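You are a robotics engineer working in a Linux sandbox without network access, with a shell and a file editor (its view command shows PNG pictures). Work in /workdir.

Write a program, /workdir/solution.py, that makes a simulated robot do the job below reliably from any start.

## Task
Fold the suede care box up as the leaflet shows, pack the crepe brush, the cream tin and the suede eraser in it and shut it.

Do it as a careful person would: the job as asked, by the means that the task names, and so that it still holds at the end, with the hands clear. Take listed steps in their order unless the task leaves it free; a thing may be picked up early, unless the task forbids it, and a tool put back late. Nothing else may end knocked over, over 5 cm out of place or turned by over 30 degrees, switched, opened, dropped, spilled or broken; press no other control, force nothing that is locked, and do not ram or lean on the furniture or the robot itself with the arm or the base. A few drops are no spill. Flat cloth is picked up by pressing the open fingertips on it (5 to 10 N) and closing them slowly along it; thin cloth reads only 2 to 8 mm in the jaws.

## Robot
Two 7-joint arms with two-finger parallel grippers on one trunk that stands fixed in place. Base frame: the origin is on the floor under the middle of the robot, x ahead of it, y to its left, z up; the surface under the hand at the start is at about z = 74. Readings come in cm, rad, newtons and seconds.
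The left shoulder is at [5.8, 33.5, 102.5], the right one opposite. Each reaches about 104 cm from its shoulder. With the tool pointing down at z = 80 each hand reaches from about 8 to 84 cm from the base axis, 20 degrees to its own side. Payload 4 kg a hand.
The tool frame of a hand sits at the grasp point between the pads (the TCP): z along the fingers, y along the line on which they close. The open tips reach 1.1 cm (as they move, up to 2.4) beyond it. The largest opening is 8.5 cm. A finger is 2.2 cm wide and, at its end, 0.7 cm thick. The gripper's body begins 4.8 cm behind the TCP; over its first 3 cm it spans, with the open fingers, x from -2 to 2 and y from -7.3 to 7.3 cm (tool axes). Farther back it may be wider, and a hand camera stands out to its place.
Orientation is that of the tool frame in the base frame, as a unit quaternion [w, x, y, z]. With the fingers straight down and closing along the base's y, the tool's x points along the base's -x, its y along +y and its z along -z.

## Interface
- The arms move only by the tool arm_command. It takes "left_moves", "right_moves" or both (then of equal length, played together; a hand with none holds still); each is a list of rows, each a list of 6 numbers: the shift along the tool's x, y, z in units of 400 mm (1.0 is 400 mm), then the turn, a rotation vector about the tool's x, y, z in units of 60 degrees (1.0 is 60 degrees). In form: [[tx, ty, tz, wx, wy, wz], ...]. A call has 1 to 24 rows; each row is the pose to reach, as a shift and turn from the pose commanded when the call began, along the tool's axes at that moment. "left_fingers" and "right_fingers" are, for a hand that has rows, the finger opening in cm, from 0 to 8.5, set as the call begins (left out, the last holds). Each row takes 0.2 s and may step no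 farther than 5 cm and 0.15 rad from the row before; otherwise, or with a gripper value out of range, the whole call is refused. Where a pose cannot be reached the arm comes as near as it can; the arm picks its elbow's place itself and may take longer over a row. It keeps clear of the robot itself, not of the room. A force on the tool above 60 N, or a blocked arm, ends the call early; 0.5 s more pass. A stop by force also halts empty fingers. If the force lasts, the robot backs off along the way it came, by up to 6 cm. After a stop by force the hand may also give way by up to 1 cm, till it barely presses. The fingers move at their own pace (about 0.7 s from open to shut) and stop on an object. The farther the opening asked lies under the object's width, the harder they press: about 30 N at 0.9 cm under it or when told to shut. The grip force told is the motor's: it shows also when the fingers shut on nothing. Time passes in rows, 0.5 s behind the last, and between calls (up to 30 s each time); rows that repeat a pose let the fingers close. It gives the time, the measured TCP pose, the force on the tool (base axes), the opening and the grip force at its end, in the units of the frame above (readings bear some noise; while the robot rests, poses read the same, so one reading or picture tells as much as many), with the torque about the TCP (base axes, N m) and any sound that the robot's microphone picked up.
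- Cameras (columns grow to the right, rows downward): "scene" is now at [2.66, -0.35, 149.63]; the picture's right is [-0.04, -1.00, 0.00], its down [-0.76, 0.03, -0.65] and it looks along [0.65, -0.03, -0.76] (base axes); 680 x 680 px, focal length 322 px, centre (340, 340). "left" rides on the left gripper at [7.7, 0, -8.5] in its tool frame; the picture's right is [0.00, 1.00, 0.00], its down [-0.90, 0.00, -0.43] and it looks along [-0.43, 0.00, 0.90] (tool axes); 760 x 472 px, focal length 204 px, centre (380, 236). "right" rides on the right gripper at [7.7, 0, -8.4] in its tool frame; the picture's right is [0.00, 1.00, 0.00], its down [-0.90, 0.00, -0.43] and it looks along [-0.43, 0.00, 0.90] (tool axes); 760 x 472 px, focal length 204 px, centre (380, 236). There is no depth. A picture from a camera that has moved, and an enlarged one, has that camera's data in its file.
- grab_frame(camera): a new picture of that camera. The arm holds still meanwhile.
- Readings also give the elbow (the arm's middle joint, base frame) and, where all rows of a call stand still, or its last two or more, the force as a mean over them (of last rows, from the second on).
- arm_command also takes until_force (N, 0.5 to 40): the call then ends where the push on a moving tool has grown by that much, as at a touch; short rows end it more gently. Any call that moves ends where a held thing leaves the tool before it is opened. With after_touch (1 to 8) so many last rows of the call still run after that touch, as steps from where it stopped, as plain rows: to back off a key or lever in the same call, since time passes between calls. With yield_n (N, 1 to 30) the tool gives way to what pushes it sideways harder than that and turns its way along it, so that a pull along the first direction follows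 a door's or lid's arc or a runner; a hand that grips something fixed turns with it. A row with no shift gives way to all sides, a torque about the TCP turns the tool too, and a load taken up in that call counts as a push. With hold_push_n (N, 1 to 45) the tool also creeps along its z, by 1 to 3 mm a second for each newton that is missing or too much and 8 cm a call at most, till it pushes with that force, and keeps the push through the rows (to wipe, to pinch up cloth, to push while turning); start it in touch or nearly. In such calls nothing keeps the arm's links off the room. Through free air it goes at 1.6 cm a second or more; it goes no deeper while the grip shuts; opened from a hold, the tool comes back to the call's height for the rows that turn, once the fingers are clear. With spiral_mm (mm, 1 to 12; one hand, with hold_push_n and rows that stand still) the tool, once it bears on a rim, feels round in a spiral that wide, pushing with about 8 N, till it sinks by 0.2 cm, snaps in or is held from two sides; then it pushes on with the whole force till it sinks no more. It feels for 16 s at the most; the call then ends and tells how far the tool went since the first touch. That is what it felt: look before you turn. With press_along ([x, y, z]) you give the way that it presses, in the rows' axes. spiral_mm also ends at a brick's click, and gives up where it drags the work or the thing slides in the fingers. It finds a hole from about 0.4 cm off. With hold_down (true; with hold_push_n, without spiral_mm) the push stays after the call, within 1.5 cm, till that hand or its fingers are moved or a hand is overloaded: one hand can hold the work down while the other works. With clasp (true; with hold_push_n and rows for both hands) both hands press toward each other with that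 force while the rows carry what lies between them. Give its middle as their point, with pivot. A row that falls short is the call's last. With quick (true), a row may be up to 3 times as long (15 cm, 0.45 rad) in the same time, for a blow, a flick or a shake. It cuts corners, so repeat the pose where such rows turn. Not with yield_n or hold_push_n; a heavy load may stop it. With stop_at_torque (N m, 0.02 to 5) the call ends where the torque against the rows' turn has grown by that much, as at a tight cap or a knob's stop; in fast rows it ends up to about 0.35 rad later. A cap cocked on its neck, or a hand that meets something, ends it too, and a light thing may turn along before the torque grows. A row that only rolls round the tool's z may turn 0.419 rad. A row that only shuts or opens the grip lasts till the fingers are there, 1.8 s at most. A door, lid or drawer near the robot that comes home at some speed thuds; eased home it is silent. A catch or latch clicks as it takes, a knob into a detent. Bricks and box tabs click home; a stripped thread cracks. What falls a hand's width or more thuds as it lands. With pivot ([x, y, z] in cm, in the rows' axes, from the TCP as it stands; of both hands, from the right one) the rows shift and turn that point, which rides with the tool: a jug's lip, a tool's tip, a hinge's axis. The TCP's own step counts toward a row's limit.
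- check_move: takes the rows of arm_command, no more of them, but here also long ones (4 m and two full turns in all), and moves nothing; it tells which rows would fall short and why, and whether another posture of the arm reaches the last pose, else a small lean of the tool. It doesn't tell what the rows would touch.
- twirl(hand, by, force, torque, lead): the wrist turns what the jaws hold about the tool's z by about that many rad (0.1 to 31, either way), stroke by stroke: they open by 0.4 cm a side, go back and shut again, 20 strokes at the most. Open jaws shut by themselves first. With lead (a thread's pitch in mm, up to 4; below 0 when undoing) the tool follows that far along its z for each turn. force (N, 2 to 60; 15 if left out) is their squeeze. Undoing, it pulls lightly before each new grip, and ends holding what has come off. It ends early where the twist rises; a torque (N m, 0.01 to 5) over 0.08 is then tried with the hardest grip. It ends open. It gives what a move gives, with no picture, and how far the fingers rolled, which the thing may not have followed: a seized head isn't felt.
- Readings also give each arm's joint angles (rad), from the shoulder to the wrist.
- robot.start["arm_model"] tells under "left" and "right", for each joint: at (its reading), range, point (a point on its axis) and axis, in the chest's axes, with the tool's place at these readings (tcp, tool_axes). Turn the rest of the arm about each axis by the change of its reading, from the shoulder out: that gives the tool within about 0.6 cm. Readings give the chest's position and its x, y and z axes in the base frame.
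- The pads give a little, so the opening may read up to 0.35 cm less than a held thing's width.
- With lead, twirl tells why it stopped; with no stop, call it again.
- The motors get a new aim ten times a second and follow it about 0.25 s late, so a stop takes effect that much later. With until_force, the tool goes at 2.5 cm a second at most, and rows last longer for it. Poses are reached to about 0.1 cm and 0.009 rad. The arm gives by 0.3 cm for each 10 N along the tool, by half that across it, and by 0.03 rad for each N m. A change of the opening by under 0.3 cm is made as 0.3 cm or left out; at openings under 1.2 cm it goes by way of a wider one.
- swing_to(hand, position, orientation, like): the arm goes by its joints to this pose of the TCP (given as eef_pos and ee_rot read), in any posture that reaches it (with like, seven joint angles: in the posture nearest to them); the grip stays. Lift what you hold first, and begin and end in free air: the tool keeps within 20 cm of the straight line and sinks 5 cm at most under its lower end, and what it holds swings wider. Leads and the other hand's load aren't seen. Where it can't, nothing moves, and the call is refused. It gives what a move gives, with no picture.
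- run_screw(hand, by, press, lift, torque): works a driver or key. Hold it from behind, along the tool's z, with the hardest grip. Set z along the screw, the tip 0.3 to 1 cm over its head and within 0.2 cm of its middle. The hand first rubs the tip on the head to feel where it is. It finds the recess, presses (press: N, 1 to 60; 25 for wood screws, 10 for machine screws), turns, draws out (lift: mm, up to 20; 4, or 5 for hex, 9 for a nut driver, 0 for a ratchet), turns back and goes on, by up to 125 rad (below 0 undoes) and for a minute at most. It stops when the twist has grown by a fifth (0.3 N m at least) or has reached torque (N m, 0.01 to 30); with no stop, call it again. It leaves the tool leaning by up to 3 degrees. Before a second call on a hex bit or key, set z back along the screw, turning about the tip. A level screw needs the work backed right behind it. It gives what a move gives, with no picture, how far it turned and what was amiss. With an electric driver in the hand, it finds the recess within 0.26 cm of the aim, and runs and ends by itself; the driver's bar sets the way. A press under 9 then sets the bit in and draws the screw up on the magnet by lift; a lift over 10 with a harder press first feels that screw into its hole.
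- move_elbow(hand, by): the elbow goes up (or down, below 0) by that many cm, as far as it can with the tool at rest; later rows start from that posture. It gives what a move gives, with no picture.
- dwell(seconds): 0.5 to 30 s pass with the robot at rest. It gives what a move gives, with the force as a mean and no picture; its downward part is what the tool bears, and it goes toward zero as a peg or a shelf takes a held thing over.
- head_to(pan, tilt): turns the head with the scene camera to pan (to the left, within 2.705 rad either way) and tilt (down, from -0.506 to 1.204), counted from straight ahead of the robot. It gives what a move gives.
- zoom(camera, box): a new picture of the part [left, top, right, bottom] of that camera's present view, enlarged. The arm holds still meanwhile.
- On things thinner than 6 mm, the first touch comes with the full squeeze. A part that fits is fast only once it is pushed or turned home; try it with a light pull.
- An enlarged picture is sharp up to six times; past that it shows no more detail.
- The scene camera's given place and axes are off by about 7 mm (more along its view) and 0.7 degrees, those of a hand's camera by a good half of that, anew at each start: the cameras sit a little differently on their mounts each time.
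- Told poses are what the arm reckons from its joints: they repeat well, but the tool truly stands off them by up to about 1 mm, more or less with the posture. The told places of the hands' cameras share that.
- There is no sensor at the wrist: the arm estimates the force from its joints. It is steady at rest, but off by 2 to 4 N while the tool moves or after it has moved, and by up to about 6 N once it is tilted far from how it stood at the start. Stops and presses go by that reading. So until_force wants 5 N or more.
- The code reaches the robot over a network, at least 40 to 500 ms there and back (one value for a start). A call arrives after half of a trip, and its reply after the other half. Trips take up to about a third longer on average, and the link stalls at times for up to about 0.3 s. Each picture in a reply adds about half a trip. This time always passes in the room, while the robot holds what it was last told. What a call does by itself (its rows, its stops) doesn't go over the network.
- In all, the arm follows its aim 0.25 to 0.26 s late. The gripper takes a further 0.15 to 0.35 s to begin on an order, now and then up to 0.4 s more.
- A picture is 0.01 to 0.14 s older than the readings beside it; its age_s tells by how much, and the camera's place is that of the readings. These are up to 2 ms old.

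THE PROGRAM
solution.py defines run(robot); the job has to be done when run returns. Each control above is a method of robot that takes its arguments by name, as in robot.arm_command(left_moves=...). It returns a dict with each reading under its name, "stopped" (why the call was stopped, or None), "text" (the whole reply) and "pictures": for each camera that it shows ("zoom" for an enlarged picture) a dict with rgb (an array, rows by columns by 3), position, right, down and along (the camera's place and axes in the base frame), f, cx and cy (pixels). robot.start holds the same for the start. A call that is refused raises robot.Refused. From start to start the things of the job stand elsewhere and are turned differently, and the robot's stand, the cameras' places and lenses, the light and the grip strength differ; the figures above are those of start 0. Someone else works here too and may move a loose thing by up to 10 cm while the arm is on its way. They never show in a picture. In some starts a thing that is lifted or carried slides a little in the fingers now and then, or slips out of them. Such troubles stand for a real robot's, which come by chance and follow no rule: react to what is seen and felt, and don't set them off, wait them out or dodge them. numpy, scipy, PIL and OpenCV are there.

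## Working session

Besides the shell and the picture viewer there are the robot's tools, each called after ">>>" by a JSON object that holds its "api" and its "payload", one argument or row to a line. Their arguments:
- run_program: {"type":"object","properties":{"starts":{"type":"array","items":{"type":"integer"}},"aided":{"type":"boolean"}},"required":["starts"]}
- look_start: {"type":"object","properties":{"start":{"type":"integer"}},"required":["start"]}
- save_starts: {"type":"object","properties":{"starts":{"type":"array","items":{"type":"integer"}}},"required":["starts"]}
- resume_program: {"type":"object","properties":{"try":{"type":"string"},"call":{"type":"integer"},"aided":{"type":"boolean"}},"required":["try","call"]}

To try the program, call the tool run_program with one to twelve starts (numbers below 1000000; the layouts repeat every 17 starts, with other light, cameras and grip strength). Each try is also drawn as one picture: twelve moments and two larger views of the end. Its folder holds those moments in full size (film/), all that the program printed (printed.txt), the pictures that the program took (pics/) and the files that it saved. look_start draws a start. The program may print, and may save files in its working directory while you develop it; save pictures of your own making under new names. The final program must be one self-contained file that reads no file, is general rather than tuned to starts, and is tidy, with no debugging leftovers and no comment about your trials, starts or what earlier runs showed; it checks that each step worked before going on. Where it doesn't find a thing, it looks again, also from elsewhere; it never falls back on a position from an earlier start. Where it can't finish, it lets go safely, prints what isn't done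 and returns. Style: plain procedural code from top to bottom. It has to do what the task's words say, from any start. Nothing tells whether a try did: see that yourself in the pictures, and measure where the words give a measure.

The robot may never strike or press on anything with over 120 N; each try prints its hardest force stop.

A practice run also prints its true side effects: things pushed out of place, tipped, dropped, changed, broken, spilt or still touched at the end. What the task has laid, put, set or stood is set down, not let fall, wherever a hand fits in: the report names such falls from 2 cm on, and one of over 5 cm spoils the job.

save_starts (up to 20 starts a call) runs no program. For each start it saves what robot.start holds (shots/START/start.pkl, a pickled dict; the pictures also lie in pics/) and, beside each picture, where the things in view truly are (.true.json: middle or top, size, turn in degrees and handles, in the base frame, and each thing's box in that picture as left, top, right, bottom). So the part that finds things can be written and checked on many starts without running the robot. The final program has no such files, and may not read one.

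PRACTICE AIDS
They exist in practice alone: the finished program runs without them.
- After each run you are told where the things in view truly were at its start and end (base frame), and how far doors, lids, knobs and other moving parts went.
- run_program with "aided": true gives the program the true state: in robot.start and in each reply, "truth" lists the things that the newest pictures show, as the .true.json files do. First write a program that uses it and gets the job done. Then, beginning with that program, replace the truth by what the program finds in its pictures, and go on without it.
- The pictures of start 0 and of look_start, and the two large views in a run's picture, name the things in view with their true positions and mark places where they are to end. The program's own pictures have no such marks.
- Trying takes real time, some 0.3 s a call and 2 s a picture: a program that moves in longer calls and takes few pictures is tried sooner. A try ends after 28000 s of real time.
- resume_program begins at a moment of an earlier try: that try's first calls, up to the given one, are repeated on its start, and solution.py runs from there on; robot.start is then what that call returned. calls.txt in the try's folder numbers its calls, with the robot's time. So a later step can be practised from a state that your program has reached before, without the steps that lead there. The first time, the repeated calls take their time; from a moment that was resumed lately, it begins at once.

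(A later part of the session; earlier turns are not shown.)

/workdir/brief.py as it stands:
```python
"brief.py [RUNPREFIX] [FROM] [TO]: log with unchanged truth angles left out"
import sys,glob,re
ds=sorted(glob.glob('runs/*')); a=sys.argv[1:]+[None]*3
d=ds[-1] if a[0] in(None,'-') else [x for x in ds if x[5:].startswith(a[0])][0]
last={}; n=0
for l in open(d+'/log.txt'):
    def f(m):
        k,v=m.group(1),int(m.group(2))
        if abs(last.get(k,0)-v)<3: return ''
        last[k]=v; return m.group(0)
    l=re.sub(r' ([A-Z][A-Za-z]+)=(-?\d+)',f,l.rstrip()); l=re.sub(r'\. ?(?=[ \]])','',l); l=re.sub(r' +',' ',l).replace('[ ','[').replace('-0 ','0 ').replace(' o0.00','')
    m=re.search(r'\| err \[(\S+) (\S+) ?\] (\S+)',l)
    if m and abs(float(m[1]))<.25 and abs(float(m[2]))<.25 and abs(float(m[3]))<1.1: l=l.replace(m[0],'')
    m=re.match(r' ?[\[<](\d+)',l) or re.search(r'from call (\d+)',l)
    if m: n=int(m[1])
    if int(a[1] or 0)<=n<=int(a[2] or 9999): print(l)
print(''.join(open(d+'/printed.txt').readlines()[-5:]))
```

```bash
cd /workdir; python3 odd.py 048 049 050 051
```

```text
===== runs/048_start11
## 0 find the box (from call 0)
[13] survey 1.85 0.95 0.99 E42.7 [62.21 -25.44 -1.39]: 
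lane -26.0
## 7 fold the front wall up (from call 142)
[173] look 0.90 d[-0.4 -0.3 1.1] front=48 top=5 inner=2: FEL=84 FER=83 FW=50 WT=30 IW=25 | err [0.6 0.1] -2.2
## 8 roll the inner wall over and seat its tabs (from call 173)
[177] look 0.88 d[0 0 0.1] : | err [0.6 0] -2.3
[181] squared: | err [0.6 0] -1.3
[185] roll: | err [0.6 0] -1.3 | l [-0.7 15.5 3.7] F[1 -1 0] o4.45
[186] roll: FEL=88 FER=88 FW=79 WT=33 | err [0.7 -0] -1.3 | l [-0.7 8.8 4.6] F[1 1 2] o6.55
[187] roll: FW=84 WT=38 IW=28 | err [0.7 -0] -1.3 | l [-0.8 7.2 4.9] F[1 0 2] o5.89
[188] roll: FEL=92 FER=92 FW=88 WT=44 IW=32 | err [0.7 -0] -1.3 | l [-0.8 5.9 4.7] F[0 1 1] o4.99
[189] roll: FEL=97 FER=97 FW=91 WT=50 IW=37 | err [0.7 -0] -1.3 | l [-0.8 5.7 4.6] F[0 1 3] o4.41
[190] roll: WT=45 IW=55 | err [0.7 -0] -1.3 | l [-0.7 5.6 4.2] F[1 5 8] o4.45
[191] roll: FEL=94 FER=94 WT=42 IW=76 | err [0.7 -0] -1.3 | l [-0.7 5.6 3.3] F[0 5 11] o4.52
[193] roll: SL=85 FEL=91 FER=91 WT=48 IW=84 | err [0.7 -0.1] -1.3 | l [-0.9 5.6 1.2] F[2 3 4] o4.49
[194] roll: FW=88 WT=43 IW=100 | err [0.7 -0.1] -1.3 | l [-1 5.9 0.9] F[4 -2 1] o3.74
[195] roll: IW=111 | err [0.7 -0] -1.3 | l [-1.1 6.5 0.7] F[2 -2 0] o2.77
[196] roll: SL=88 SR=88 WT=53 IW=118 | err [0.7 -0] -1.3 | l [-1.1 7.1 1] F[-1 1 0] o1.60
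[198] pinched: WT=58 IW=121 | err [0.9 -0.1] -0.3 | l [-0.9 7.3 1.1] F[1 2 1] o0.94
[200] pinched: FW=91 | err [0.9 0.1] -0.3 | l [-0.9 7.4 1] F[1 2 0] o0.94
[201] open: WT=48 IW=114 | err [0.9 0.3] -0.3
[206] seat: FW=53 WT=33 IW=89 | err [0.9 0.5] -0.3 | l [-0.2 6.6 5.4] F[0 3 19]
[211] seat: FEL=99 FER=99 | err [0.9 0.5] -0.3 | l [-0.2 6.4 5.4] F[1 0 26]
[216] look 0.98 d[0 0.5 1.4] front=51 top=40 inner=17: SL=84 SR=84 FEL=84 FER=83 IW=71 | err [0.7 0] -1.8
## 8 roll the inner wall over and seat its tabs (from call 216) RETRY
[220] look 0.96 d[0 0 0] : | err [0.7 0] -1.8
[230] roll: FW=58 | err [0.5 -0.1] -0.8 | l [-1.1 7.2 5.1] F[0 2 1] o5.89
[231] roll: FEL=88 FER=88 FW=83 | err [0.5 -0.1] -0.8 | l [-1.1 6 5] F[-1 1 0] o5.07
[232] roll: FW=88 | err [0.5 -0.1] -0.8 | l [-1.1 5.7 4.6] F[1 1 -0] o4.41
[233] roll: IW=75 | err [0.5 -0.1] -0.8 | l [-1.1 5.6 4] F[1 2 2] o4.41
[234] roll: IW=88 | err [0.5 -0.1] -0.8 | l [-1 5.6 3.1] F[0 3 5] o4.45
[235] roll: IW=97 | err [0.5 -0.1] -0.8 | l [-1.1 5.6 1.2] F[1 0 3] o4.45
[237] roll: WT=30 IW=116 | err [0.5 0.5] -0.8 | l [-1 6.7 0.6] F[3 -6 -0] o3.39
[238] roll: SL=87 SR=87 WT=46 IW=120 | err [0.5 0.5] -0.8 | l [-1.1 7.4 0.7] F[1 1 -0] o1.91
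[253] seat: FEL=99 FER=99 | err [0.5 0.2] 0.2 | l [-0.1 6.5 5.4] F[1 3 27]
[258] look 0.97 d[-0.3 0 1.9] front=49 top=49 inner=25: SL=84 SR=84 FEL=84 FER=83 FW=50 IW=72 | err [0.7 0.1] -1.6
## 8 roll the inner wall over and seat its tabs (from call 258) RETRY RETRY
[270] look 0.97 d[-0.3 -0.1 0.2] : WT=31 | err [0.7 0.1] -2.2
[274] look 0.98 d[0 0 0.1] : | err [0.6 0.1] -2.3
[278] squared: | err [0.5 -0.1] -1.3
[282] roll: | err [0.5 -0.1] -1.3 | l [-1.1 15.5 3.9] F[1 0 1] o4.49
[283] roll: | err [0.5 -0.1] -1.3 | l [-1.2 8.8 4.9] F[0 0 2] o6.55
[284] roll: FW=59 | err [0.5 -0.1] -1.3 | l [-1.2 7.2 5.1] F[0 0 1] o5.89
[285] roll: FEL=89 FER=89 FW=85 | err [0.5 -0.1] -1.3 | l [-1.1 6 5] F[1 1 2] o4.99
[286] roll: | err [0.5 -0.1] -1.3 | l [-1.2 5.8 4.6] F[0 2 2] o4.45
[287] roll: FW=89 | err [0.5 -0.1] -1.3 | l [-1.1 5.6 4] F[0 3 4] o4.45
[288] roll: IW=87 | err [0.5 -0.1] -1.3 | l [-1.1 5.6 3.2] F[-1 3 6] o4.45
[289] roll: IW=97 | err [0.5 -0.1] -1.3 | l [-1.2 5.6 1.2] F[1 2 3] o4.45
[290] roll: WT=27 IW=110 | err [0.6 0.1] -1.3 | l [-1.1 6 0.7] F[2 -8 2] o3.94
[291] roll: WT=32 IW=116 | err [0.6 0.4] -1.3 | l [-1.1 6.6 0.7] F[3 -8 -1] o3.24
[292] roll: SL=87 SR=87 WT=48 IW=120 | err [0.6 0.4] -1.3 | l [-1.1 7.3 0.8] F[4 0 1] o1.79
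[294] pinched: WT=58 | err [0.6 0.1] -0.3 | l [-1.2 7.4 1.1] F[2 2 0] o0.94
[296] pinched: | err [0.6 0.3] -0.3 | l [-1.3 7.6 1] F[0 3 2] o0.94
[297] open: WT=49 IW=113 | err [0.7 0.4] -0.3
[302] seat: SL=90 SR=90 FW=54 WT=33 IW=88 | err [0.6 0.7] -0.3 | l [0 6.5 5.4] F[1 2 20]
[307] seat: FEL=97 FER=96 | err [0.6 0.7] -0.3 | l [0 6.4 5.4] F[-1 1 28]
[312] look 0.97 d[-0.3 0.5 1.4] front=52 top=49 inner=25: SL=84 SR=84 FEL=84 FER=83 IW=72 | err [0.6 0.1] -1.7
## 8 roll the inner wall over and seat its tabs (from call 312) RETRY RETRY RETRY
[316] look 0.97 d[0 0 0.1] : | err [0.6 0] -1.7
[320] squared: | err [0.5 0] -0.7
[324] roll: | err [0.5 0] -0.7 | l [-1 15.6 3.8] F[2 -1 3] o4.45
[325] roll: | err [0.6 -0] -0.7 | l [-1 8.8 4.8] F[1 -1 1] o6.51
[326] roll: FW=59 | err [0.6 -0] -0.7 | l [-1 7.2 5] F[1 0 1] o5.85
[327] roll: FEL=88 FER=88 FW=84 | err [0.6 -0] -0.7 | l [-1 6 4.9] F[1 1 2] o5.03
[328] roll: FW=87 | err [0.6 -0] -0.7 | l [-1 5.8 4.4] F[2 3 -1] o4.49
[329] roll: FEL=91 FER=91 IW=75 | err [0.6 -0] -0.7 | l [-1 5.6 4] F[1 2 2] o4.49
[330] roll: IW=88 | err [0.6 -0] -0.7 | l [-1 5.6 3] F[2 2 5] o4.52
[331] roll: WT=30 IW=97 | err [0.6 -0] -0.7 | l [-1 5.6 1] F[0 0 3] o4.49
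[332] roll: WT=25 IW=109 | err [0.6 0.2] -0.7 | l [-1 6 0.6] F[1 -10 2] o4.10
[333] roll: FW=90 WT=30 IW=117 | err [0.6 0.5] -0.7 | l [-1 6.8 0.5] F[2 -4 2] o3.31
[334] roll: SL=87 SR=87 WT=47 IW=121 | err [0.5 0.4] -0.7 | l [-1.1 7.3 0.8] F[1 2 -1] o1.83
[336] pinched: WT=58 | err [0.5 0.1] 0.3 | l [-1 7.4 1] F[1 -1 -0] o0.94
[338] pinched: | err [0.6 0.2] 0.3 | l [-1 7.5 1] F[0 2 1] o0.94
[339] open: WT=49 IW=115 | err [0.5 0.3] -0.7
[345] seat: SL=90 SR=90 FW=55 WT=33 IW=88 | err [0.5 0.7] -0.7 | l [0 6.5 5.4] F[0 0 21]
[350] seat: FEL=98 FER=98 IW=91 | err [0.6 0.6] -0.7 | l [0 6.4 5.4] F[1 2 27]
[355] look 0.96 d[-0.4 0.4 1.1] front=51 top=49 inner=26: SL=84 SR=84 FEL=84 FER=83 FW=52 IW=72 | err [0.7 0.1] -1.9
GAVE UP
SL=83 FEL=82 FER=84 BEL=78 FW=52 WT=32 IW=72 | err [0.1 0. ] 0.1Traceback (most recent call last):
  File "/workdir/odd.py", line 4, in <module>
    d=glob.glob(f'runs/{r}*')[0]; print('=====',d); head=''
      ~~~~~~~~~~~~~~~~~~~~~~~^^^
IndexError: list index out of range
```

```bash
cd /workdir && ls && cat mk.py && cat job.py
```

```text
arm.py
brief.py
dev.py
end.py
final.py
job.py
last.sh
mk.py
odd.py
off.py
old
ortho.py
pics
runs
see.py
sheet.py
shots
solution.py
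start0
t1.py
t2.py
t3.py
v
vis.py
"mk.py [RUN CALL] < body"
import sys,glob,textwrap,os
st=''
if len(sys.argv)>2:
    d=glob.glob(f'runs/{sys.argv[1]}*')[0]
    st=[l.split()[1] for l in open(d+'/state.txt') if l.split()[0]==sys.argv[2]][-1]
body=textwrap.indent(sys.stdin.read(),'        ')
src=''.join(open(f+'.py').read() for f in('vis','arm','see','job','dev'))
open('solution.py','w').write(src+f"\nSTATE='{st}'\nABORT={os.environ.get('ABORT',1)}\ndef run(robot):\n    dev(robot)\n    try:\n{body}\n    except (Unfinished,robot.Refused) as e: log('UNFINISHED',e)\n    except Abort: snap('abort',(0,-5,8),30); note('abort',OTHER)\n    dump()\n")
compile(open('solution.py').read(),'s','exec')


# ---------------------------------------------------------------- folding

TURNING_ROOM = 49.5  # with its floor's middle this far out, the blank turns clear of the robot's stand
KEPT = 0.57          # the share of a fold that stays when the card springs back


def choose_place():
    """Picks a stretch of the table's edge where the blank can be turned without sweeping the things away."""
    if not any(survey(pan) for pan in (-0.15, 0.1, -0.4)):
        raise Unfinished('the flat box is not to be seen')
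    for hand in OTHER:
        park(hand)
    picture, camera = table_view()
    now.lane = np.interp(now.edge, [38, 43], [-24, -14])
    for name, size in THINGS.items():
        pose = thing_in(name, picture, camera, (now.edge + 25, 3), 42)
        if pose is not None and pose[0] - size[0] / 2 < now.edge + 38:
            sweep = np.sqrt(max(22 ** 2 - (pose[0] - now.edge - 10) ** 2, 15 ** 2))
            now.lane = np.clip(pose[1] - sweep - size[0] / 2, -26, now.lane)
    log('lane', now.lane)  # DEV
    return True


def steady(hand, u, v, push=20.0):
    """Holds the box down at this point, and makes sure that it lies where it is thought to."""
    for _ in range(3):
        hold(hand, u, v, push)
        if look():
            return
        let_up(hand)
    raise Unfinished('the box does not keep still')


def hands_off(holder):
    stand_by(OTHER[holder], 12)
    let_up(holder)
    stand_by(holder)


def drag(inset):
    """Slides the flat blank under the right fingertips till its floor's middle is this far from the table's edge."""
    for _ in range(5):
        way = np.array([now.edge + inset, now.lane, TABLE]) - spot(0, 0, 0)
        if abs(way[0]) < 0.8 and abs(way[1]) < 1.5:
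            return
        hold('right', 0, -3, 10)
        move('right', shifted('right', way * (1 + 1.1 / np.linalg.norm(way))), step=1)
        let_up('right')
        now.pose = now.pose + way
        stand_by('right')
        look()
    raise Unfinished('the blank does not slide')


def slide(inset, yaw, aside=0.0):
    """Takes the box by its left side and slides it till its floor's middle is this far from the table's edge."""
    def grasp():
        R = tool(now.pose[2] + 90, 0.6 * (90 - now.folds['left side']), now.pose[2] + 180)
        return tip_at(spot(-8.7, -2, 1.8), leaning(R, 12, now.pose[2] - 90))
    goal = np.array([now.edge + inset, now.lane + aside, yaw])
    for _ in range(4):
        if (np.abs(now.pose - goal) < [0.8, 1.5, 3]).all():
            return
        if hop('right', grasp(), fingers=3.5):
            grip('right', 0)
            way, poses = [], np.linspace(now.pose, goal, 13)[1:]
            poses[:-1, 0] = np.maximum(poses[:-1, 0], TURNING_ROOM)
            for now.pose in poses:
                way.append(grasp())
            move('right', *way, step=1.2)
            grip('right', 3.5)
        stand_by('right')
        look()
    raise Unfinished('the box does not slide')


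def lift_panel(hand, name, reach, along, most, beyond=()):
    """Gets under a panel where it overhangs the table, folds it up and lets the crease set.

    The fingers' narrow face does it, working from the first place along the crease to the second.
    """
    _, crease, way, _ = PANELS[name]
    outward = now.pose[2] + bearing(way)
    if heading(outward)[0] < -0.75:
        upright, part = tool(outward + 180, 15, outward - 90), (1.1, 0, TIP)
    else:
        upright, part = tool(outward, -5 if 'side' in name else 7, 180), (-1.1, 0, TIP)

    def pose(angle, extra=0.0):
        lean, lap = np.interp(angle, [40, 140], [30, 15]), np.interp(angle, [10, 60], [2.6, 1.6])
        a, b = np.radians([angle, max(angle, 90 - lean)])
        out = (reach + extra) * np.cos(a) + HALF * np.sin(a) - lap * np.cos(b)
        up = reach * np.sin(a) + HALF * (1 - np.cos(a)) - lap * np.sin(b)
        u, v = crease + out * np.array(way) + np.interp(angle, [30, 90], along) * np.abs(way[::-1])
        return tip_at(spot(u, v, up), leaning(upright, lean, outward), part)
    arc = [*map(pose, np.linspace(-5, most, 18)), *beyond]
    if hop(hand, at_height(pose(-4, 3), 0.5)) and move(hand, pose(-4, 3), step=0.8) and move(hand, *arc, step=0.9):
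        note('folded', OTHER)  # DEV
        call('dwell', seconds=20)
        move(hand, *arc[:6:-1], step=1.5)
    hands_off(OTHER[hand])


def fold_up(hand, name, reach, along, most=151):
    lift_panel(hand, name, reach, along, most)
    look({name: KEPT * most}, {name: 0})
    return measure(name)


def first_side():
    look()
    drag(13.77 * np.cos(np.radians(now.pose[2])) + 2 * np.sin(np.radians(now.pose[2])) - 3.8)
    steady('right', 1, -2)
    return fold_up('left', 'left side', 5.12, (2, 4)) > 74


def second_side():
    slide(np.interp(now.edge, [38, 48], [10.2, 8.2]), -120)
    steady('left', -1, -3)
    return fold_up('right', 'right side', 5.12, (-7, -4)) > 74


def turn_ear(hand, which, most, least):
    """Pushes the front or the back ear on this hand's side in past square. True if it then rests beyond least.

    The push begins low down, so that the ear bends and its side does not lean over with it.
    """
    name, s, end = f'{hand} {which} ear', 1 if hand == 'right' else -1, 1 if which == 'front' else -1
    slide(max(54.5 - now.edge, 8.4), -120 if hand == 'right' else -72)
    steady(OTHER[hand], -2.5 * s, 0, 15)
    outward = now.pose[2] + 90 - 90 * s
    R = tool(outward, 25, outward)
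    finger = np.array([(x, y * w, z) for x in (-1.1, 1.1) for y in (-1, 1) for w, z in ((0.5, 0), (1.4, -1.8))]) @ R.T

    def pose(angle):
        sin, cos = np.sin(np.radians(angle)), np.cos(np.radians(angle))
        reach, height = np.interp(angle, [35, 95], [4.9, 4.3]), np.interp(angle, [35, 95], [1.2, 3.4])
        point = spot(s * (9.0 - reach * sin), end * (7.32 + reach * cos), height)
        normal = spot(s * cos, end * sin, 0) - spot(0, 0, 0)
        return tip_at(point + normal * (HALF - (finger @ normal).min()), R)
    if hop(hand, pose(-20)):
        move(hand, *map(pose, np.linspace(-10, most, 15)), step=1.5)
        note('ear', OTHER)  # DEV
        call('dwell', seconds=10)
        move(hand, *map(pose, np.linspace(most, 60, 5)), step=1.5)
    hands_off(OTHER[hand])
    sides = {side: now.folds[side] for side in ('left side', 'right side')}
    look({**sides, name: KEPT * most}, {**sides, name: 0})
    return measure(name) > least


SPRUNG = [dict(zip(('front', 'top', 'inner'), angles)) for angles in ((53, 45, 20), (45, 50, 50), (45, 5, 0), (0, 0, 0))]
ROLLED = {'front': 90, 'top': 82, 'inner': 98, 'left side': 89, 'right side': 89,
          'left front ear': 90, 'right front ear': 90}


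def square_sides():
    """Holds the box with its front over the table's edge and pushes both sides upright, which lowers their ears."""
    slide(9, 30)
    steady('right', 3, -3.5, 24)
    R = tool(now.pose[2], 25, now.pose[2] + 90)
    for s in (1, -1):
        clear, pushed = (tip_at(spot(s * u, 3.5, 3.6), R, (-1.1 * s, 0, TIP)) for u in (11.6, 8.35))
        if hop('left', clear, 11):
            move('left', *[pushed] * 8, clear, step=0.6)
    note('squared')  # DEV


def raise_front():
    """Folds the front wall up and its inner wall flat over the ears."""
    square_sides()
    R = tool(now.pose[2] + 90, 20, now.pose[2] + 90)
    over = (5.6, 8.8), (3.9, 8.0), (2.3, 7.2), (1.9, 6.2), (1.9, 5.4)
    lift_panel('left', 'front', 10.6, (-4.5, -2), 90, [tip_at(spot(-2, v, z), R, (-1.1, 0, TIP)) for v, z in over])
    look(*SPRUNG)
    return now.folds['front'] > 28


def roll_front():
    """One finger rolls the inner wall over and down while the other stands the front wall up.

    A pinch then brings the tabs over their slots, and a press on the wall's top clicks them home.
    """
    def pose(v, z, lean, opening):
        pad_tip = 0, opening / 2, TIP - 1.3 * (opening / 8.5) ** 2.5
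        return tip_at(spot(-1, v, z), tool(now.pose[2], lean, now.pose[2] + 90), pad_tip)
    square_sides()
    holding = now.aim['right']
    if not hop('left', pose(20, 3.5, 30, 4.4), 12, fingers=4.4):
        return False
    for v, z, lean, opening in (
            (14, 5.5, 40, 4.4), (7, 7.6, 45, 6.5), (5.5, 7.5, 45, 5.8), (4.4, 7, 45, 5),
            (3.9, 6, 30, 4.4), (3.6, 4.8, 18, 4.4), (3.5, 3.5, 12, 4.4), (3.4, 1.4, 0, 4.4),
            (4.5, 1.2, 0, 3.4), (5.5, 1.2, 0, 2.4), (6.4, 1.1, 0, 1.5)):
        if not move('left', pose(v, z, lean, opening), fingers=opening, step=0.5):
            move_both({'left': [pose(v, z, lean, opening)], 'right': [holding]}, step=0.3)
        note('roll', 'left')  # DEV
    move('left', pose(7, 1, 0, 1))
    for _ in range(2):
        thickness = grip('left', 0)
        note('pinched', 'left')  # DEV
        grip('left', thickness + 1.5)
    note('open')  # DEV
    for push in (20, 28):
        if thickness < 2 and not now.clicks:
            press('left', tip_at(spot(0, 6.9, 5.4), tool(now.pose[2])), push)
            note('seat', 'left')  # DEV
            let_up('left')
    hands_off('right')
    look(ROLLED, *SPRUNG)
    return now.clicks and now.folds['front'] > 80


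def fold_flap():
    """The flap is left springy: its push on the front wall is what keeps the lid shut."""
    slide(27.5, -90)
    steady('right', 3.5, -18)
    return fold_up('left', 'flap', 4.26, (-3, -3), 121) > 58


def fold_wing(hand):
    slide(20.5, -90)
    steady(OTHER[hand], 2 if hand == 'left' else -2, -18.6)
    return fold_up(hand, hand + ' wing', 4.35, (-23.2, -21)) > 80


def on_lid(back, lid, lap=2.4, u=0.0):
    """The pose with the right fingers outside the lid, this far from its free end, for these angles of the creases."""
    lean = np.interp(back + lid, [90, 140], [35, 0])
    a, b, c = np.radians([back, back + lid, max(back + lid, 90 - lean)])
    v = -7.67 - 5.08 * np.cos(a) - 14.4 * np.cos(b) - HALF * np.sin(b) + lap * np.cos(c)
    z = HALF + 5.08 * np.sin(a) + 14.4 * np.sin(b) - HALF * np.cos(b) - lap * np.sin(c)
    return tip_at(spot(u, v, z), tool(now.pose[2] - 90, lean, now.pose[2] - 90), (-1.1, 0, TIP))


def backed_off(pose):
    return pose[0] + 4 * heading(now.pose[2] - 90), pose[1]


def raise_back():
    """Lifts the lid by the corner that overhangs the table till the back wall stands."""
    slide(13.5, -25, 3)
    steady('left', 0, 0, 15)
    if hop('right', backed_off(on_lid(-2, 0, u=-6))):
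        move('right', *[on_lid(angle, 0, u=np.interp(angle, [10, 35], [-6, 0])) for angle in np.linspace(-2, 97, 14)],
             step=1.5)
        note('back', 'right')  # DEV
        call('dwell', seconds=30)
        move('right', *[on_lid(angle, 0) for angle in (80, 60, 40)], backed_off(on_lid(38, 0)), step=2)
    park('right')
    let_up('left')
    stand_by('left')
    look(*AJAR)
    return now.folds['back'] > 30


# ---------------------------------------------------------------- packing

# Where each thing goes, across and along the box, and how the hand is turned there.
SLOTS = {'crepe brush': (0.5, -4.1, 0), 'cream tin': (3.2, 2.2, 28), 'suede eraser': (-3.7, 1.3, 0)}
LEFT_SHOULDER = np.array([5.8, 33.5, 102.5])
WRIST_REACH = 69.0


def grasp_at(point, side):
    """The left hand, leant along a thing that lies at this point."""
    return tip_at(point + [0, 0, 1.5], tool(side, 28, side + 180), (0, 0, 1.5))


def nudge(name, point, way):
    """Slides a thing under the left fingertips."""
    toward = bearing(LEFT_SHOULDER - point)
    lean = np.interp(np.linalg.norm((LEFT_SHOULDER - point)[:2]), [70, 90], [10, 42])
    top = point + [0, 0, THINGS[name][2]] - 0.6 * way / np.linalg.norm(way)
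    press('left', tip_at(top, tool(toward + 180, lean, toward), (-1.1, 0, TIP)), 7)
    move('left', shifted('left', way), step=1)
    note('nudged', 'left')  # DEV
    let_up('left')


def pick_up(name, pose, leeway):
    """Grips a thing across its width; one that is out of reach or too near a wall is first slid to a better place."""
    length, width, _ = THINGS[name]
    point = np.r_[pose[:2], TABLE]
    inside = (np.abs(in_box_axes(point)[:2]) < [8.6, 7.6]).all()
    point[2] += 2 * HALF * inside
    away = bearing(point - LEFT_SHOULDER)
    side = away if length == width else away + (pose[2] - away + 105) % 180 - 105
    place, R = grasp_at(point, side)
    short = np.linalg.norm(place - 31 * R[:, 2] - LEFT_SHOULDER) - WRIST_REACH
    fingers = in_box_axes(point + np.outer([-1, 1], R[:, 1]) * (width / 2 + 1.8))
    if short > 0 and not inside:
        nudge(name, point, -(short + 4) * heading(away))
        return False
    if (np.abs((np.abs(fingers[:, :2]) - [8.65, 7.4]).max(1)) < 1.5).any():
        outward = heading(bearing(point - spot(0, 0, 0)))
        nudge(name, point, outward * (-3 if inside else 7))
        return False

    hop('left', at_height((place, R), 7.5), fingers=8.5)
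    near = by_left_hand(name, point, 16)
    if near is not None:
        turned = abs((near[2] - pose[2] + 90) % 180 - 90) > 20 and length != width
        if turned or np.linalg.norm(near[:2] - pose[:2]) > leeway:
            return False
    grip('left', min(width + (1.6 if inside else 2.8), 8.5))
    move('left', (place, R), step=1, until_force=12)
    if measured('left')[0][2] > place[2] + 0.6:
        return False
    held = grip('left', 0)
    note('held', 'left')  # DEV
    if not 1.2 < held < width + 0.8:
        grip('left', min(held + 1.5, 8.5))
        return False
    return True


def set_down(name):
    """Carries the held thing over the wall and lowers it into its slot. False if it was lost on the way."""
    u, v, twist = SLOTS[name]
    start, (place, R) = now.aim['left'][0], grasp_at(spot(u, v, 2 * HALF), now.pose[2] + twist)
    before_box = place + (start - place) * min(20 / np.linalg.norm(start - place), 1)
    if not move('left', shifted('left', [0, 0, 3.8]), step=1):
        return False
    if not move('left', (before_box + [0, 0, 3.8], now.aim['left'][1]), (before_box + [0, 0, 6.4], now.aim['left'][1]),
                (place + [0, 0, 6.4], R), (place + [0, 0, 6.4], R), (place + [0, 0, 4], R), step=2):
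        if now.reading['left_opening'] < 1.2 or grip('left', 0) < 1.2:
            return False
    move('left', (place - [0, 0, 0.25], R), step=0.5, until_force=10)
    note('down', 'left')  # DEV
    held = now.reading['left_opening']
    grip('left', held + 0.9)
    return held > 1.2


def lies_inside(name, pose):
    u, v, _ = in_box_axes(thing_corners(name, pose)).T
    return np.abs(u).max() < 8.0 and -7.0 < v.min() and v.max() < 6.2


def pack(name):
    for leeway in (1.4, 1.8, 2.2, 2.6):
        pose = find_thing(name)
        if name in now.packed and lies_inside(name, pose):
            return True
        now.packed.discard(name)
        if pick_up(name, pose, leeway) and set_down(name):
            now.packed.add(name)
    return False


# ---------------------------------------------------------------- shutting

AJAR = [{'back': 43, 'lid': 0}, {'back': 45, 'lid': 45}, {'back': 0, 'lid': 0}, {'back': 0, 'lid': 30}]


def before_front(v, z):
    R = leaning(tool(now.pose[2] + 90, 25, now.pose[2] + 90), 15, now.pose[2] + 180)
    return tip_at(spot(0, v, z), R, (-1.1, 0, TIP))


def shut_lid():
    """The right hand brings the lid down; the left backs the box, then tucks the flap in."""
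    hop('left', before_front(8.0, 2.5))
    if not look():
        return False
    back, lid = now.folds['back'] - 5, now.folds['lid']
    hop('right', backed_off(on_lid(back, lid)), 24)
    lid = max(lid, 5)
    move('right', *[on_lid(angle, lid) for angle in np.linspace(back - 4, 90, 7)], step=1.5)
    move('right', *[on_lid(90, angle, np.interp(angle, [5, 70], [2.4, 6.4])) for angle in np.linspace(lid, 70, 9)], step=1)
    note('lid', OTHER)  # DEV
    move('left', before_front(10.6, 3), before_front(10.6, 7.8), before_front(10.6, 7.8), before_front(6.3, 7.8), step=0.7)
    note('pushed', OTHER)  # DEV
    move_both({'left': [before_front(6.5, 6.5)], 'right': [on_lid(90, 80, 6.4)]}, step=0.4)
    note('tucked', OTHER)  # DEV
    move('left', before_front(9.5, 7), before_front(9.5, 2.5), before_front(8.0, 2.5), step=1)
    move('right', on_lid(90, 85, 6), on_lid(90, 92, 6), step=0.3, until_force=12)
    note('down', OTHER)  # DEV
    if measured('right')[0][2] < TABLE + 5.9 + TIP:
        move('left', before_front(9.5, 3), before_front(9.5, 8), before_front(4.5, 7.5), step=1.5)
        move('left', before_front(4.5, 5), step=0.4)
        call('dwell', seconds=30)
        note('pressed', OTHER)  # DEV
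    let_up('right')
    let_up('left')
    for hand in OTHER:
        park(hand)
    look({'back': 88, 'lid': 93}, {'back': 80, 'lid': 70}, *AJAR)
    return now.folds['back'] + now.folds['lid'] > 176


STEPS = [
    ('find the box', choose_place),
    ('fold the first side up', first_side),
    ('fold the second side up', second_side),
    *[(f'turn the {hand} {which} ear in', turn_ear, hand, which, most, 65)
      for hand in ('right', 'left') for which, most in (('back', 140), ('front', 148))],
    ('fold the front wall up', raise_front),
    ('roll the inner wall over and seat its tabs', roll_front),
    *[(f'set the {hand} back ear square', turn_ear, hand, 'back', 154, 82) for hand in ('left', 'right')],
    ('fold the lid flap up', fold_flap),
    ('fold the left wing up', fold_wing, 'left'),
    ('fold the right wing up', fold_wing, 'right'),
    ('fold the back wall up', raise_back),
    *[('pack the ' + name, pack, name) for name in THINGS],
    ('get all three things to lie inside', lambda: all(map(pack, THINGS))),
    ('shut the lid', shut_lid),
]
```

```bash
cd /workdir && cat arm.py see.py dev.py end.py final.py
```

```text
# ---------------------------------------------------------------- moving the hands

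TIP = 2.4            # from the TCP to the ends of the shut fingers
OTHER = {'left': 'right', 'right': 'left'}
OUTWARD = {'left': 90, 'right': -90}
ELBOW_OUT = [0.0, 0.5, -0.6, 1.5, 0.2, 1.2, -1.5]

now = SimpleNamespace()


class Unfinished(Exception):
    pass


def call(control, **arguments):
    reply = getattr(now.robot, control)(**arguments)
    now.reading.update(reply)
    now.clicks += sum(line.count('click') for line in reply['text'].split('\n') if line.startswith('heard'))
    return reply


def measured(hand):
    w, x, y, z = now.reading[hand + '_ee_rot']
    return np.array(now.reading[hand + '_eef_pos'], float), Rotation.from_quat([x, y, z, w]).as_matrix()


def force(hand):
    return np.array(now.reading[hand + '_contact_force'], float)


def heading(degrees):
    return turn((0, 0, 1), degrees)[:, 0]


def bearing(vector):
    return np.degrees(np.arctan2(vector[1], vector[0]))


def leaning(R, lean, toward):
    return turn(heading(toward + 90), lean) @ R


def tool(camera_side, lean=0, toward=0):
    """Fingers down with the camera to that side, the hand then leant toward a heading."""
    return leaning(turn((0, 0, 1), camera_side) @ np.diag([1.0, -1.0, -1.0]), lean, toward)


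def spot(u, v, z):
    """A point given across the box, along it and over the table."""
    return np.array([now.pose[0], now.pose[1], TABLE]) + turn((0, 0, 1), now.pose[2]) @ [u, v, z]


def in_box_axes(points):
    return (points - spot(0, 0, 0)) @ turn((0, 0, 1), now.pose[2])


def tip_at(point, R, part=(0, 0, TIP)):
    """The pose that brings this part of the fingers to the point."""
    return point - R @ np.array(part, float), R


def shifted(hand, by):
    return now.aim[hand][0] + by, now.aim[hand][1]


def rows_for(hand, poses):
    p0, R0 = now.aim[hand]
    return [[*(R0.T @ (p - p0) / 40), *(Rotation.from_matrix(R0.T @ R).as_rotvec() * 3 / np.pi)] for p, R in poses]


def move_both(ways, step=3.0, fingers=None, **options):
    """Takes each hand through its poses, in step with the other. False if the robot ended it early."""
    dense = {hand: [now.aim[hand]] for hand in ways}
    for goals in zip(*ways.values()):
        legs = [(d, *d[-1], p - d[-1][0], Rotation.from_matrix(R @ d[-1][1].T).as_rotvec())
                for d, (p, R) in zip(dense.values(), goals)]
        count = 1 + int(max(max(np.linalg.norm(leg[3]) / step, np.linalg.norm(leg[4]) / 0.14) for leg in legs))
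        for d, p, R, shift, twist in legs:
            d += [(p + shift * k, turn(twist, np.degrees(k)) @ R) for k in np.arange(1, count + 1) / count]
    for first in range(1, max(map(len, dense.values())), 24):
        arguments = {hand + '_moves': rows_for(hand, d[first:first + 24]) for hand, d in dense.items()}
        if fingers is not None and first == 1:
            arguments.update({hand + '_fingers': float(min(fingers, 8.5)) for hand in ways})
        reply = call('arm_command', **arguments, **options)
        if reply['stopped'] or 'out of reach' in reply['text']:
            for hand in OTHER if 'now the measured' in reply['text'] else ways:
                now.aim[hand] = measured(hand)
            return False
        for hand, d in dense.items():
            now.aim[hand] = d[first:first + 24][-1]
    return True


def move(hand, *poses, **options):
    return move_both({hand: poses}, **options)


def grip(hand, opening):
    move(hand, now.aim[hand], fingers=opening)
    return now.reading[hand + '_opening']


def at_height(pose, z):
    """The same pose with the fingertips at least z over the table."""
    return np.r_[pose[0][:2], max(pose[0][2], TABLE + z + TIP)], pose[1]


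def hop(hand, pose, over=8.0, fingers=0.0):
    """Up, across and down to a pose; on a long turn the hand's camera goes round by the far side."""
    start, end = at_height(now.aim[hand], over), at_height(pose, over)
    sides = [bearing(R[:, 0]) for _, R in (start, end)]
    across = [((start[0] + end[0]) / 2, tool(np.mean(sides)))] * int(np.ptp(sides) > 150) + [end, end]
    if abs(now.reading[hand + '_opening'] - fingers) > 0.3:
        return move(hand, start) and move(hand, *across, fingers=fingers) and move(hand, pose, step=2)
    return move(hand, start, start, *across, pose)


def park(hand):
    """Takes the arm out to its side, out of the head's view."""
    place, R = np.array([34, 0, TABLE + 26]) + 52 * heading(OUTWARD[hand]), tool(OUTWARD[hand])
    if np.linalg.norm(now.aim[hand][0] - place) < 1:
        return
    move(hand, at_height(now.aim[hand], 18))
    x, y, z, w = Rotation.from_matrix(R).as_quat().tolist()
    try:
        call('swing_to', hand=hand, position=place.tolist(), orientation=[w, x, y, z], like=ELBOW_OUT)
        now.aim[hand] = measured(hand)
    except now.robot.Refused:
        log('swing refused')  # DEV
        hop(hand, (place, R))


def slanted(hand, lean=30):
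    """The hand leant to its own side, where it leaves room for the other and for the view."""
    return tool(OUTWARD[hand], lean, OUTWARD[hand])


def stand_by(hand, over=8.0):
    point = np.array([now.edge + 6, now.pose[1], TABLE + max(over, 12)]) + 20 * heading(OUTWARD[hand])
    hop(hand, tip_at(point, slanted(hand)), over)


def press(hand, pose, push, over=8.0):
    """Presses down with the fingertips about where this pose has them, without pushing sideways."""
    hop(hand, (pose[0] + [0, 0, 1.2], pose[1]), over)
    free = force(hand)
    move(hand, shifted(hand, [0, 0, -1.2 - push / 20]), step=0.5)
    for _ in range(4):
        felt = force(hand) - free
        if abs(felt[2] - push) < 3 and np.hypot(*felt[:2]) < 3:
            break
        move(hand, shifted(hand, [*(0.05 * felt[:2]), np.clip(0.06 * (felt[2] - push), -0.8, 0.8)]), step=0.5)


def hold(hand, u, v, push=20.0, over=8.0):
    press(hand, tip_at(spot(u, v, 2 * HALF), slanted(hand), (1.1, 0, TIP)), push, over)


def let_up(hand):
    p, R = measured(hand)[0], now.aim[hand][1]
    if not move(hand, (p + [0, 0, 0.1], R), (p + [0, 0, 1], R), step=0.5):
        move(hand, (p + [0, 0, 1], R))


# ---------------------------------------------------------------- looking

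def scene_view(points):
    """An enlarged picture from the head that takes in these points, and its camera."""
    pixels = project(camera_of(now.wide, now.scene_error), points)
    middle, half = (pixels.max(0) + pixels.min(0)) / 2, np.ptp(pixels, axis=0).max() / 2 + 10
    size = now.wide['rgb'].shape[0]
    box = np.clip(np.r_[middle - half, middle + half], 0, size - 1).astype(int).tolist()
    picture = call('zoom', camera='scene', box=box)['pictures']['zoom']
    return picture, camera_of(picture, now.scene_error)


def box_view():
    return scene_view(np.vstack(list(panel_corners(now.pose, now.folds).values())))


def survey(pan):
    """Finds the blank, and with it how the cameras really sit, and the table's edge."""
    for hand in OTHER:
        park(hand)
    call('head_to', pan=pan, tilt=0.93)
    now.wide = call('grab_frame', camera='scene')['pictures']['scene']
    now.scene_error, now.folds = np.zeros(6), {}
    now.hues = learn_hues(now.wide, camera_of(now.wide), grid(50, 82, -55, 15, 0.5))
    match, now.pose = search_box(now.wide, camera_of(now.wide), now.hues, grid(15, 115, -75, 45, 1.0), {},
                                 range(-180, 180, 3))
    if match < 1.1:
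        return False
    close, camera = box_view()

    middle, views = spot(0, -6, 17), []
    for side, lean, toward in ((-90, 18, 125), (0, 25, 180), (90, 18, -125)):
        move('right', (middle + 7 * heading(toward), tool(side, lean, toward)), step=4.5)
        views.append(call('grab_frame', camera='right')['pictures']['right'])
    known = learn_hues(views[1], camera_of(views[1]), grid(-15, 18, -30, 30, 0.5) + [*middle[:2], 0])
    rims = [card_rim(view, camera_of(view), known, now.pose) for view in views]

    def hand_misses(x):
        corners = panel_corners(x[:3], {})
        return np.concatenate([outside(camera_of(view, x[3:9]), corners, rim) / per_cm - x[9]
                               for view, (rim, per_cm) in zip(views, rims)])
    by_hand = settle(hand_misses, np.r_[now.pose, np.zeros(7)], [9] * 3 + [0.4] * 6 + [0.1])
    now.pose = by_hand[:3]

    rim, per_cm = card_rim(close, camera, now.hues, now.pose)
    corners = panel_corners(now.pose, {})

    def head_misses(x):
        return outside(camera_of(close, x[:6]), corners, rim) / per_cm - x[6]
    by_head = settle(head_misses, np.zeros(7), [0.4] * 6 + [0.1])
    now.scene_error = by_head[:6]

    plane = grid(20, 70, -45, 15, 0.2, TABLE - 3)
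    shown = from_above(table_and_card(now.wide, now.hues)[0], camera_of(now.wide, now.scene_error), plane) > 0.5
    now.edge = float(np.median(plane[0, (~spread(~shown, 3)).argmax(1), 0])) - 0.9
    note(f'survey {match:.2f} {agreement(hand_misses(by_hand)):.2f} {agreement(head_misses(by_head)):.2f} E{now.edge:.1f} {now.pose}')  # DEV
    return agreement(hand_misses(by_hand)) > 0.5 and agreement(head_misses(by_head)) > 0.7 and max(abs(by_head)) < 2.5


def agreement(misses):
    """The share of the card's rim near the model that lies on the model's outline."""
    return (np.abs(misses) < 0.3).sum() / max((misses < 6).sum(), 150)


def fit_box(guess):
    picture, camera = now.view
    rim, per_cm = card_rim(picture, camera, now.hues, now.pose)
    rim = rim[on_level(camera, rim, TABLE)[:, 0] > now.edge + 0.5]

    def misses(x):
        return outside(camera, panel_corners(x[:3], {**now.folds, **dict(zip(guess, x[3:]))}), rim) / per_cm
    x = settle(misses, [*now.pose, *guess.values()], [2, 2, 4] + [5] * len(guess))
    return agreement(misses(x)), x[:3], dict(zip(guess, x[3:]))


def look(*guesses):
    """Brings the box's pose up to date, and the creases by the guess that fits best. False if the box had moved."""
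    expected = now.pose
    for attempt in range(3):
        now.view = box_view()
        share, pose, folds = max(map(fit_box, guesses or [{}]), key=lambda fit: fit[0])
        seen(share, pose, folds)  # DEV
        if share > 0.7 - 0.1 * attempt:
            now.pose = pose
            now.folds.update(folds)
            return attempt == 0 and np.linalg.norm((pose - expected) * [1, 1, 0.25]) < 1.5
        for hand in OTHER:
            let_up(hand)
            park(hand)
        plane = grid(-45, 45, -45, 45, 1.0) + [*expected[:2], 0]
        picture, camera = scene_view(plane.reshape(-1, 3))
        now.pose = max((search_box(picture, camera, now.hues, plane, {**now.folds, **guess}, range(-180, 180, 3))
                        for guess in guesses or [{}]), key=lambda found: found[0])[1]
    raise Unfinished('the box is not to be seen')


def measure(*names):
    """Reads these creases' angles off the last look, and gives the last."""
    for name in names:
        now.folds[name] = cut_angle(*now.view, now.pose, now.folds, name)
        log(f'      {name} {now.folds[name]:.0f} ({DBG[-1][0]:.2f}/{DBG[-1][1]:.3f})')  # DEV
    return now.folds[names[-1]]


def thing_in(name, picture, camera, middle, span):
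    """The pose of a thing that lies within span of a place, or None if the picture shows none."""
    def around(place, span, step):
        return grid(-span, span + step, -span, span + step, step, TABLE + THINGS[name][2] / 2) + [*place[:2], 0]

    def model(pose):
        return [thing_corners(name, pose)]
    table, _ = learn_hues(picture, camera, around(middle, max(span, 20), 0.5))
    box = filled([project(camera, points) for points in panel_corners(now.pose, now.folds).values()],
                 picture['rgb'].shape[:2])
    votes = thing_votes(name, picture, table, box)
    _, pose = search(votes, camera, around(middle, span, 0.3), model, range(0, 180, 15), 0.9)
    score, pose = search(votes, camera, around(pose, 9, 0.1), model, pose[2] + np.arange(-12, 13, 3), 0.7)
    DBG.append((score, pose, votes)); thing_note(name, score, pose)  # DEV
    return pose if score > (1.1 if name in now.packed else 1.4) else None


def table_view():
    return scene_view(grid(now.edge, now.edge + 52, now.pose[1] - 15, 46, 1.0).reshape(-1, 3))


def by_left_hand(name, middle, span):
    picture = call('grab_frame', camera='left')['pictures']['left']
    save(picture, 'hand%03d' % now.n)  # DEV
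    return thing_in(name, picture, camera_of(picture), middle, span)


def find_thing(name):
    """Looks for a thing from the head, then from above with the left hand's camera."""
    park('left')
    look()
    picture, camera = table_view()
    save(picture, 'table%03d' % now.n)  # DEV
    pose = thing_in(name, picture, camera, (now.edge + 25, 3), 42)
    for u, v in ((0, 0), (12, 8), (0, 25), (15, 35)):
        if pose is not None:
            break
        hop('left', tip_at(spot(u, v, 24), tool(-40, 28, 140)), 24, fingers=8.5)
        pose = by_left_hand(name, spot(u, v, 0), 25)
    if pose is None:
        raise Unfinished(f'the {name} is not to be seen')
    return pose


import pickle, json, builtins
from PIL import Image
np.set_printoptions(suppress=True,precision=2,linewidth=200)
SHORT={'right side':'SL','left side':'SR','right front ear':'FEL','left front ear':'FER','right back ear':'BEL','left back ear':'BER','front wall':'FW','wall top':'WT','inner wall':'IW','back wall':'BW','lid':'Lid','lid flap':'Flap','right lid wing':'WL','left lid wing':'WR'}
class Abort(Exception): pass
def log(*a):
    with open('log.txt','a') as f: builtins.print(*a,file=f)
def truth(): return {t['name'].replace('suede care box ',''):t for t in now.reading.get('truth',[])}
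def rel(p): return (np.array(p)-spot(0,0,0))@turn((0,0,1),now.pose[2])
def note(tag='',hands=()):
    T=truth(); s=f"[{now.n}] {tag}: "+' '.join(f"{v}={T[k]["now"]:.0f}" for k,v in SHORT.items() if k in T and abs(T[k]['now'])>0.9)
    if 'suede care box' in T:
        b=T['suede care box']; s+=f" | err {rel(b['centre'])[:2].round(1)} {(b['yaw']-now.pose[2])%360-180:.1f}"+(f" tilt {b['tilt']}" if b['tilt'] else '')
    for h in ([hands] if isinstance(hands,str) else hands):
        p,R=measured(h); s+=f" | {h[0]} {rel(p+R[:,2]*TIP).round(1)} F{(force(h)@turn((0,0,1),now.pose[2])).round(0)} o{now.reading[h+'_opening']:.2f}"
    log(s)
def save(p,name):
    Image.fromarray(np.asarray(p['rgb']).astype(np.uint8)).save(name+'.png')
    json.dump({k:(np.asarray(v).tolist()) for k,v in p.items() if k!='rgb'},open(name+'.json','w'))
def snap(name='',c=None,half=14):
    p,_=box_view() if c is None else scene_view(np.array([spot(*c)+[0,half,0],spot(*c)-[0,half,0]])); save(p,'s%03d_'%now.n+name)
def hsnap(h): save(call('grab_frame',camera=h)['pictures'][h],'s%03d_'%now.n+h)
def seen(share,pose,folds):
    picture,camera=now.view
    save(picture,'raw%03d'%now.n); im=np.ascontiguousarray(picture['rgb']).astype(np.uint8)
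    for pts in panel_corners(pose,{**now.folds,**folds}).values(): cv2.polylines(im,[cv2.convexHull((project(camera,pts)*8).astype(np.int32))],True,(0,255,255),1,cv2.LINE_AA,3)
    Image.fromarray(im).save('s%03d_look.png'%now.n)
    old=now.pose; now.pose=pose
    note(f"look {share:.2f} d{(pose-old).round(1)} "+' '.join(f"{''.join(w[0] for w in k.split()) if ' ' in k else k}={v:.0f}" for k,v in folds.items())); now.pose=old
def thing_note(name,score,pose):
    t=truth().get(name)
    log(f"[{now.n}]   {name} {score:.2f} {pose.round(1)} rel{rel([*pose[:2],74])[:2].round(1)}"+(f" err {(pose[:2]-t['centre'][:2]).round(1)} {(pose[2]-t['yaw']+90)%180-90:.0f} z{t['centre'][2]} tilt{t['tilt']}" if t else ''))
def dump():
    d={k:v for k,v in vars(now).items() if k not in('robot','reading','wide','view')}
    d['reading']={k:v for k,v in now.reading.items() if k not in('pictures','text','arm_model')}
    if hasattr(now,'wide'): d['wide']={**now.wide,'rgb':np.zeros((680,0))}
    with open('state.txt','a') as f: f.write(f'{now.n} '+pickle.dumps(d).hex()+'\n')
plain_call=call
def call(control,**kw):
    dump(); now.n+=1; r=plain_call(control,**kw)
    for l in r['text'].split('\n'):
        if l and not l.startswith(('stops so','clock','left_','right_','chest','head pan','left joints allow','right joints allow')) and control not in('zoom','grab_frame'): log(f'   <{now.n}>',l[:200])
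    if ABORT and (r.get('stopped') and ('blocked' in r['text'] or 'passed its limit' in r['text']) or 'out of reach' in r['text']): raise Abort
    return r
def dev(robot):
    now.robot=robot; now.reading=dict(robot.start); now.n=0; now.clicks=0; now.packed=set(); now.aim={h:measured(h) for h in OTHER}
    if STATE: vars(now).update(pickle.loads(bytes.fromhex(STATE)))
def steps(a=0,b=99):
    for i,(what,step,*args) in list(enumerate(STEPS))[a:b]:
        for k in range(4):
            log(f'## {i} {what} (from call {now.n})'+' RETRY'*k)
            if step(*args): break
        else: log('GAVE UP'); return
    log('ALL DONE')


def let_go():
    """Sets down whatever is held and takes both hands clear."""
    for hand in OTHER:
        now.aim[hand] = measured(hand)
        opening = now.reading[hand + '_opening']
        if now.reading[hand + '_finger_force'] > 5 and opening > 0.1:
            move(hand, shifted(hand, [0, 0, -8]), step=0.5, until_force=8)
            grip(hand, opening + 1.5)
        park(hand)


def run(robot):
    now.robot, now.reading, now.clicks, now.packed = robot, dict(robot.start), 0, set()
    now.aim = {hand: measured(hand) for hand in OTHER}
    for done, (_, step, *arguments) in enumerate(STEPS):
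        try:
            if not any(step(*arguments) for _ in range(4)):
                raise Unfinished('a step failed its check four times')
        except (Unfinished, robot.Refused) as trouble:
            print(f'Stopped, as {trouble}. Not done:', '; '.join(what for what, *_ in STEPS[done:]))
            let_go()
            return
    print('The box is folded, packed and shut.')
import re,ast
doc='''"""Folds the suede care box, packs the brush, the tin and the eraser in it and shuts it.

The blank is slid so that each panel in turn overhangs the table's edge, where a finger gets under it
while the other hand holds the box down. A model of the box is fitted to the head's pictures before
and after each step. Lengths are in cm and angles in degrees; u runs across the box, v toward its front.
"""
'''
src=doc+''.join(l for f in('vis','arm','see','job','end') for l in open(f+'.py') if not l.rstrip().endswith('# DEV'))
ast.parse(src); open('solution.py','w').write(src)
print(len(src.splitlines()),'lines; longest',max(map(len,src.splitlines())),[w for w in('DBG','note(','log(f','save(','truth') if w in src])
```

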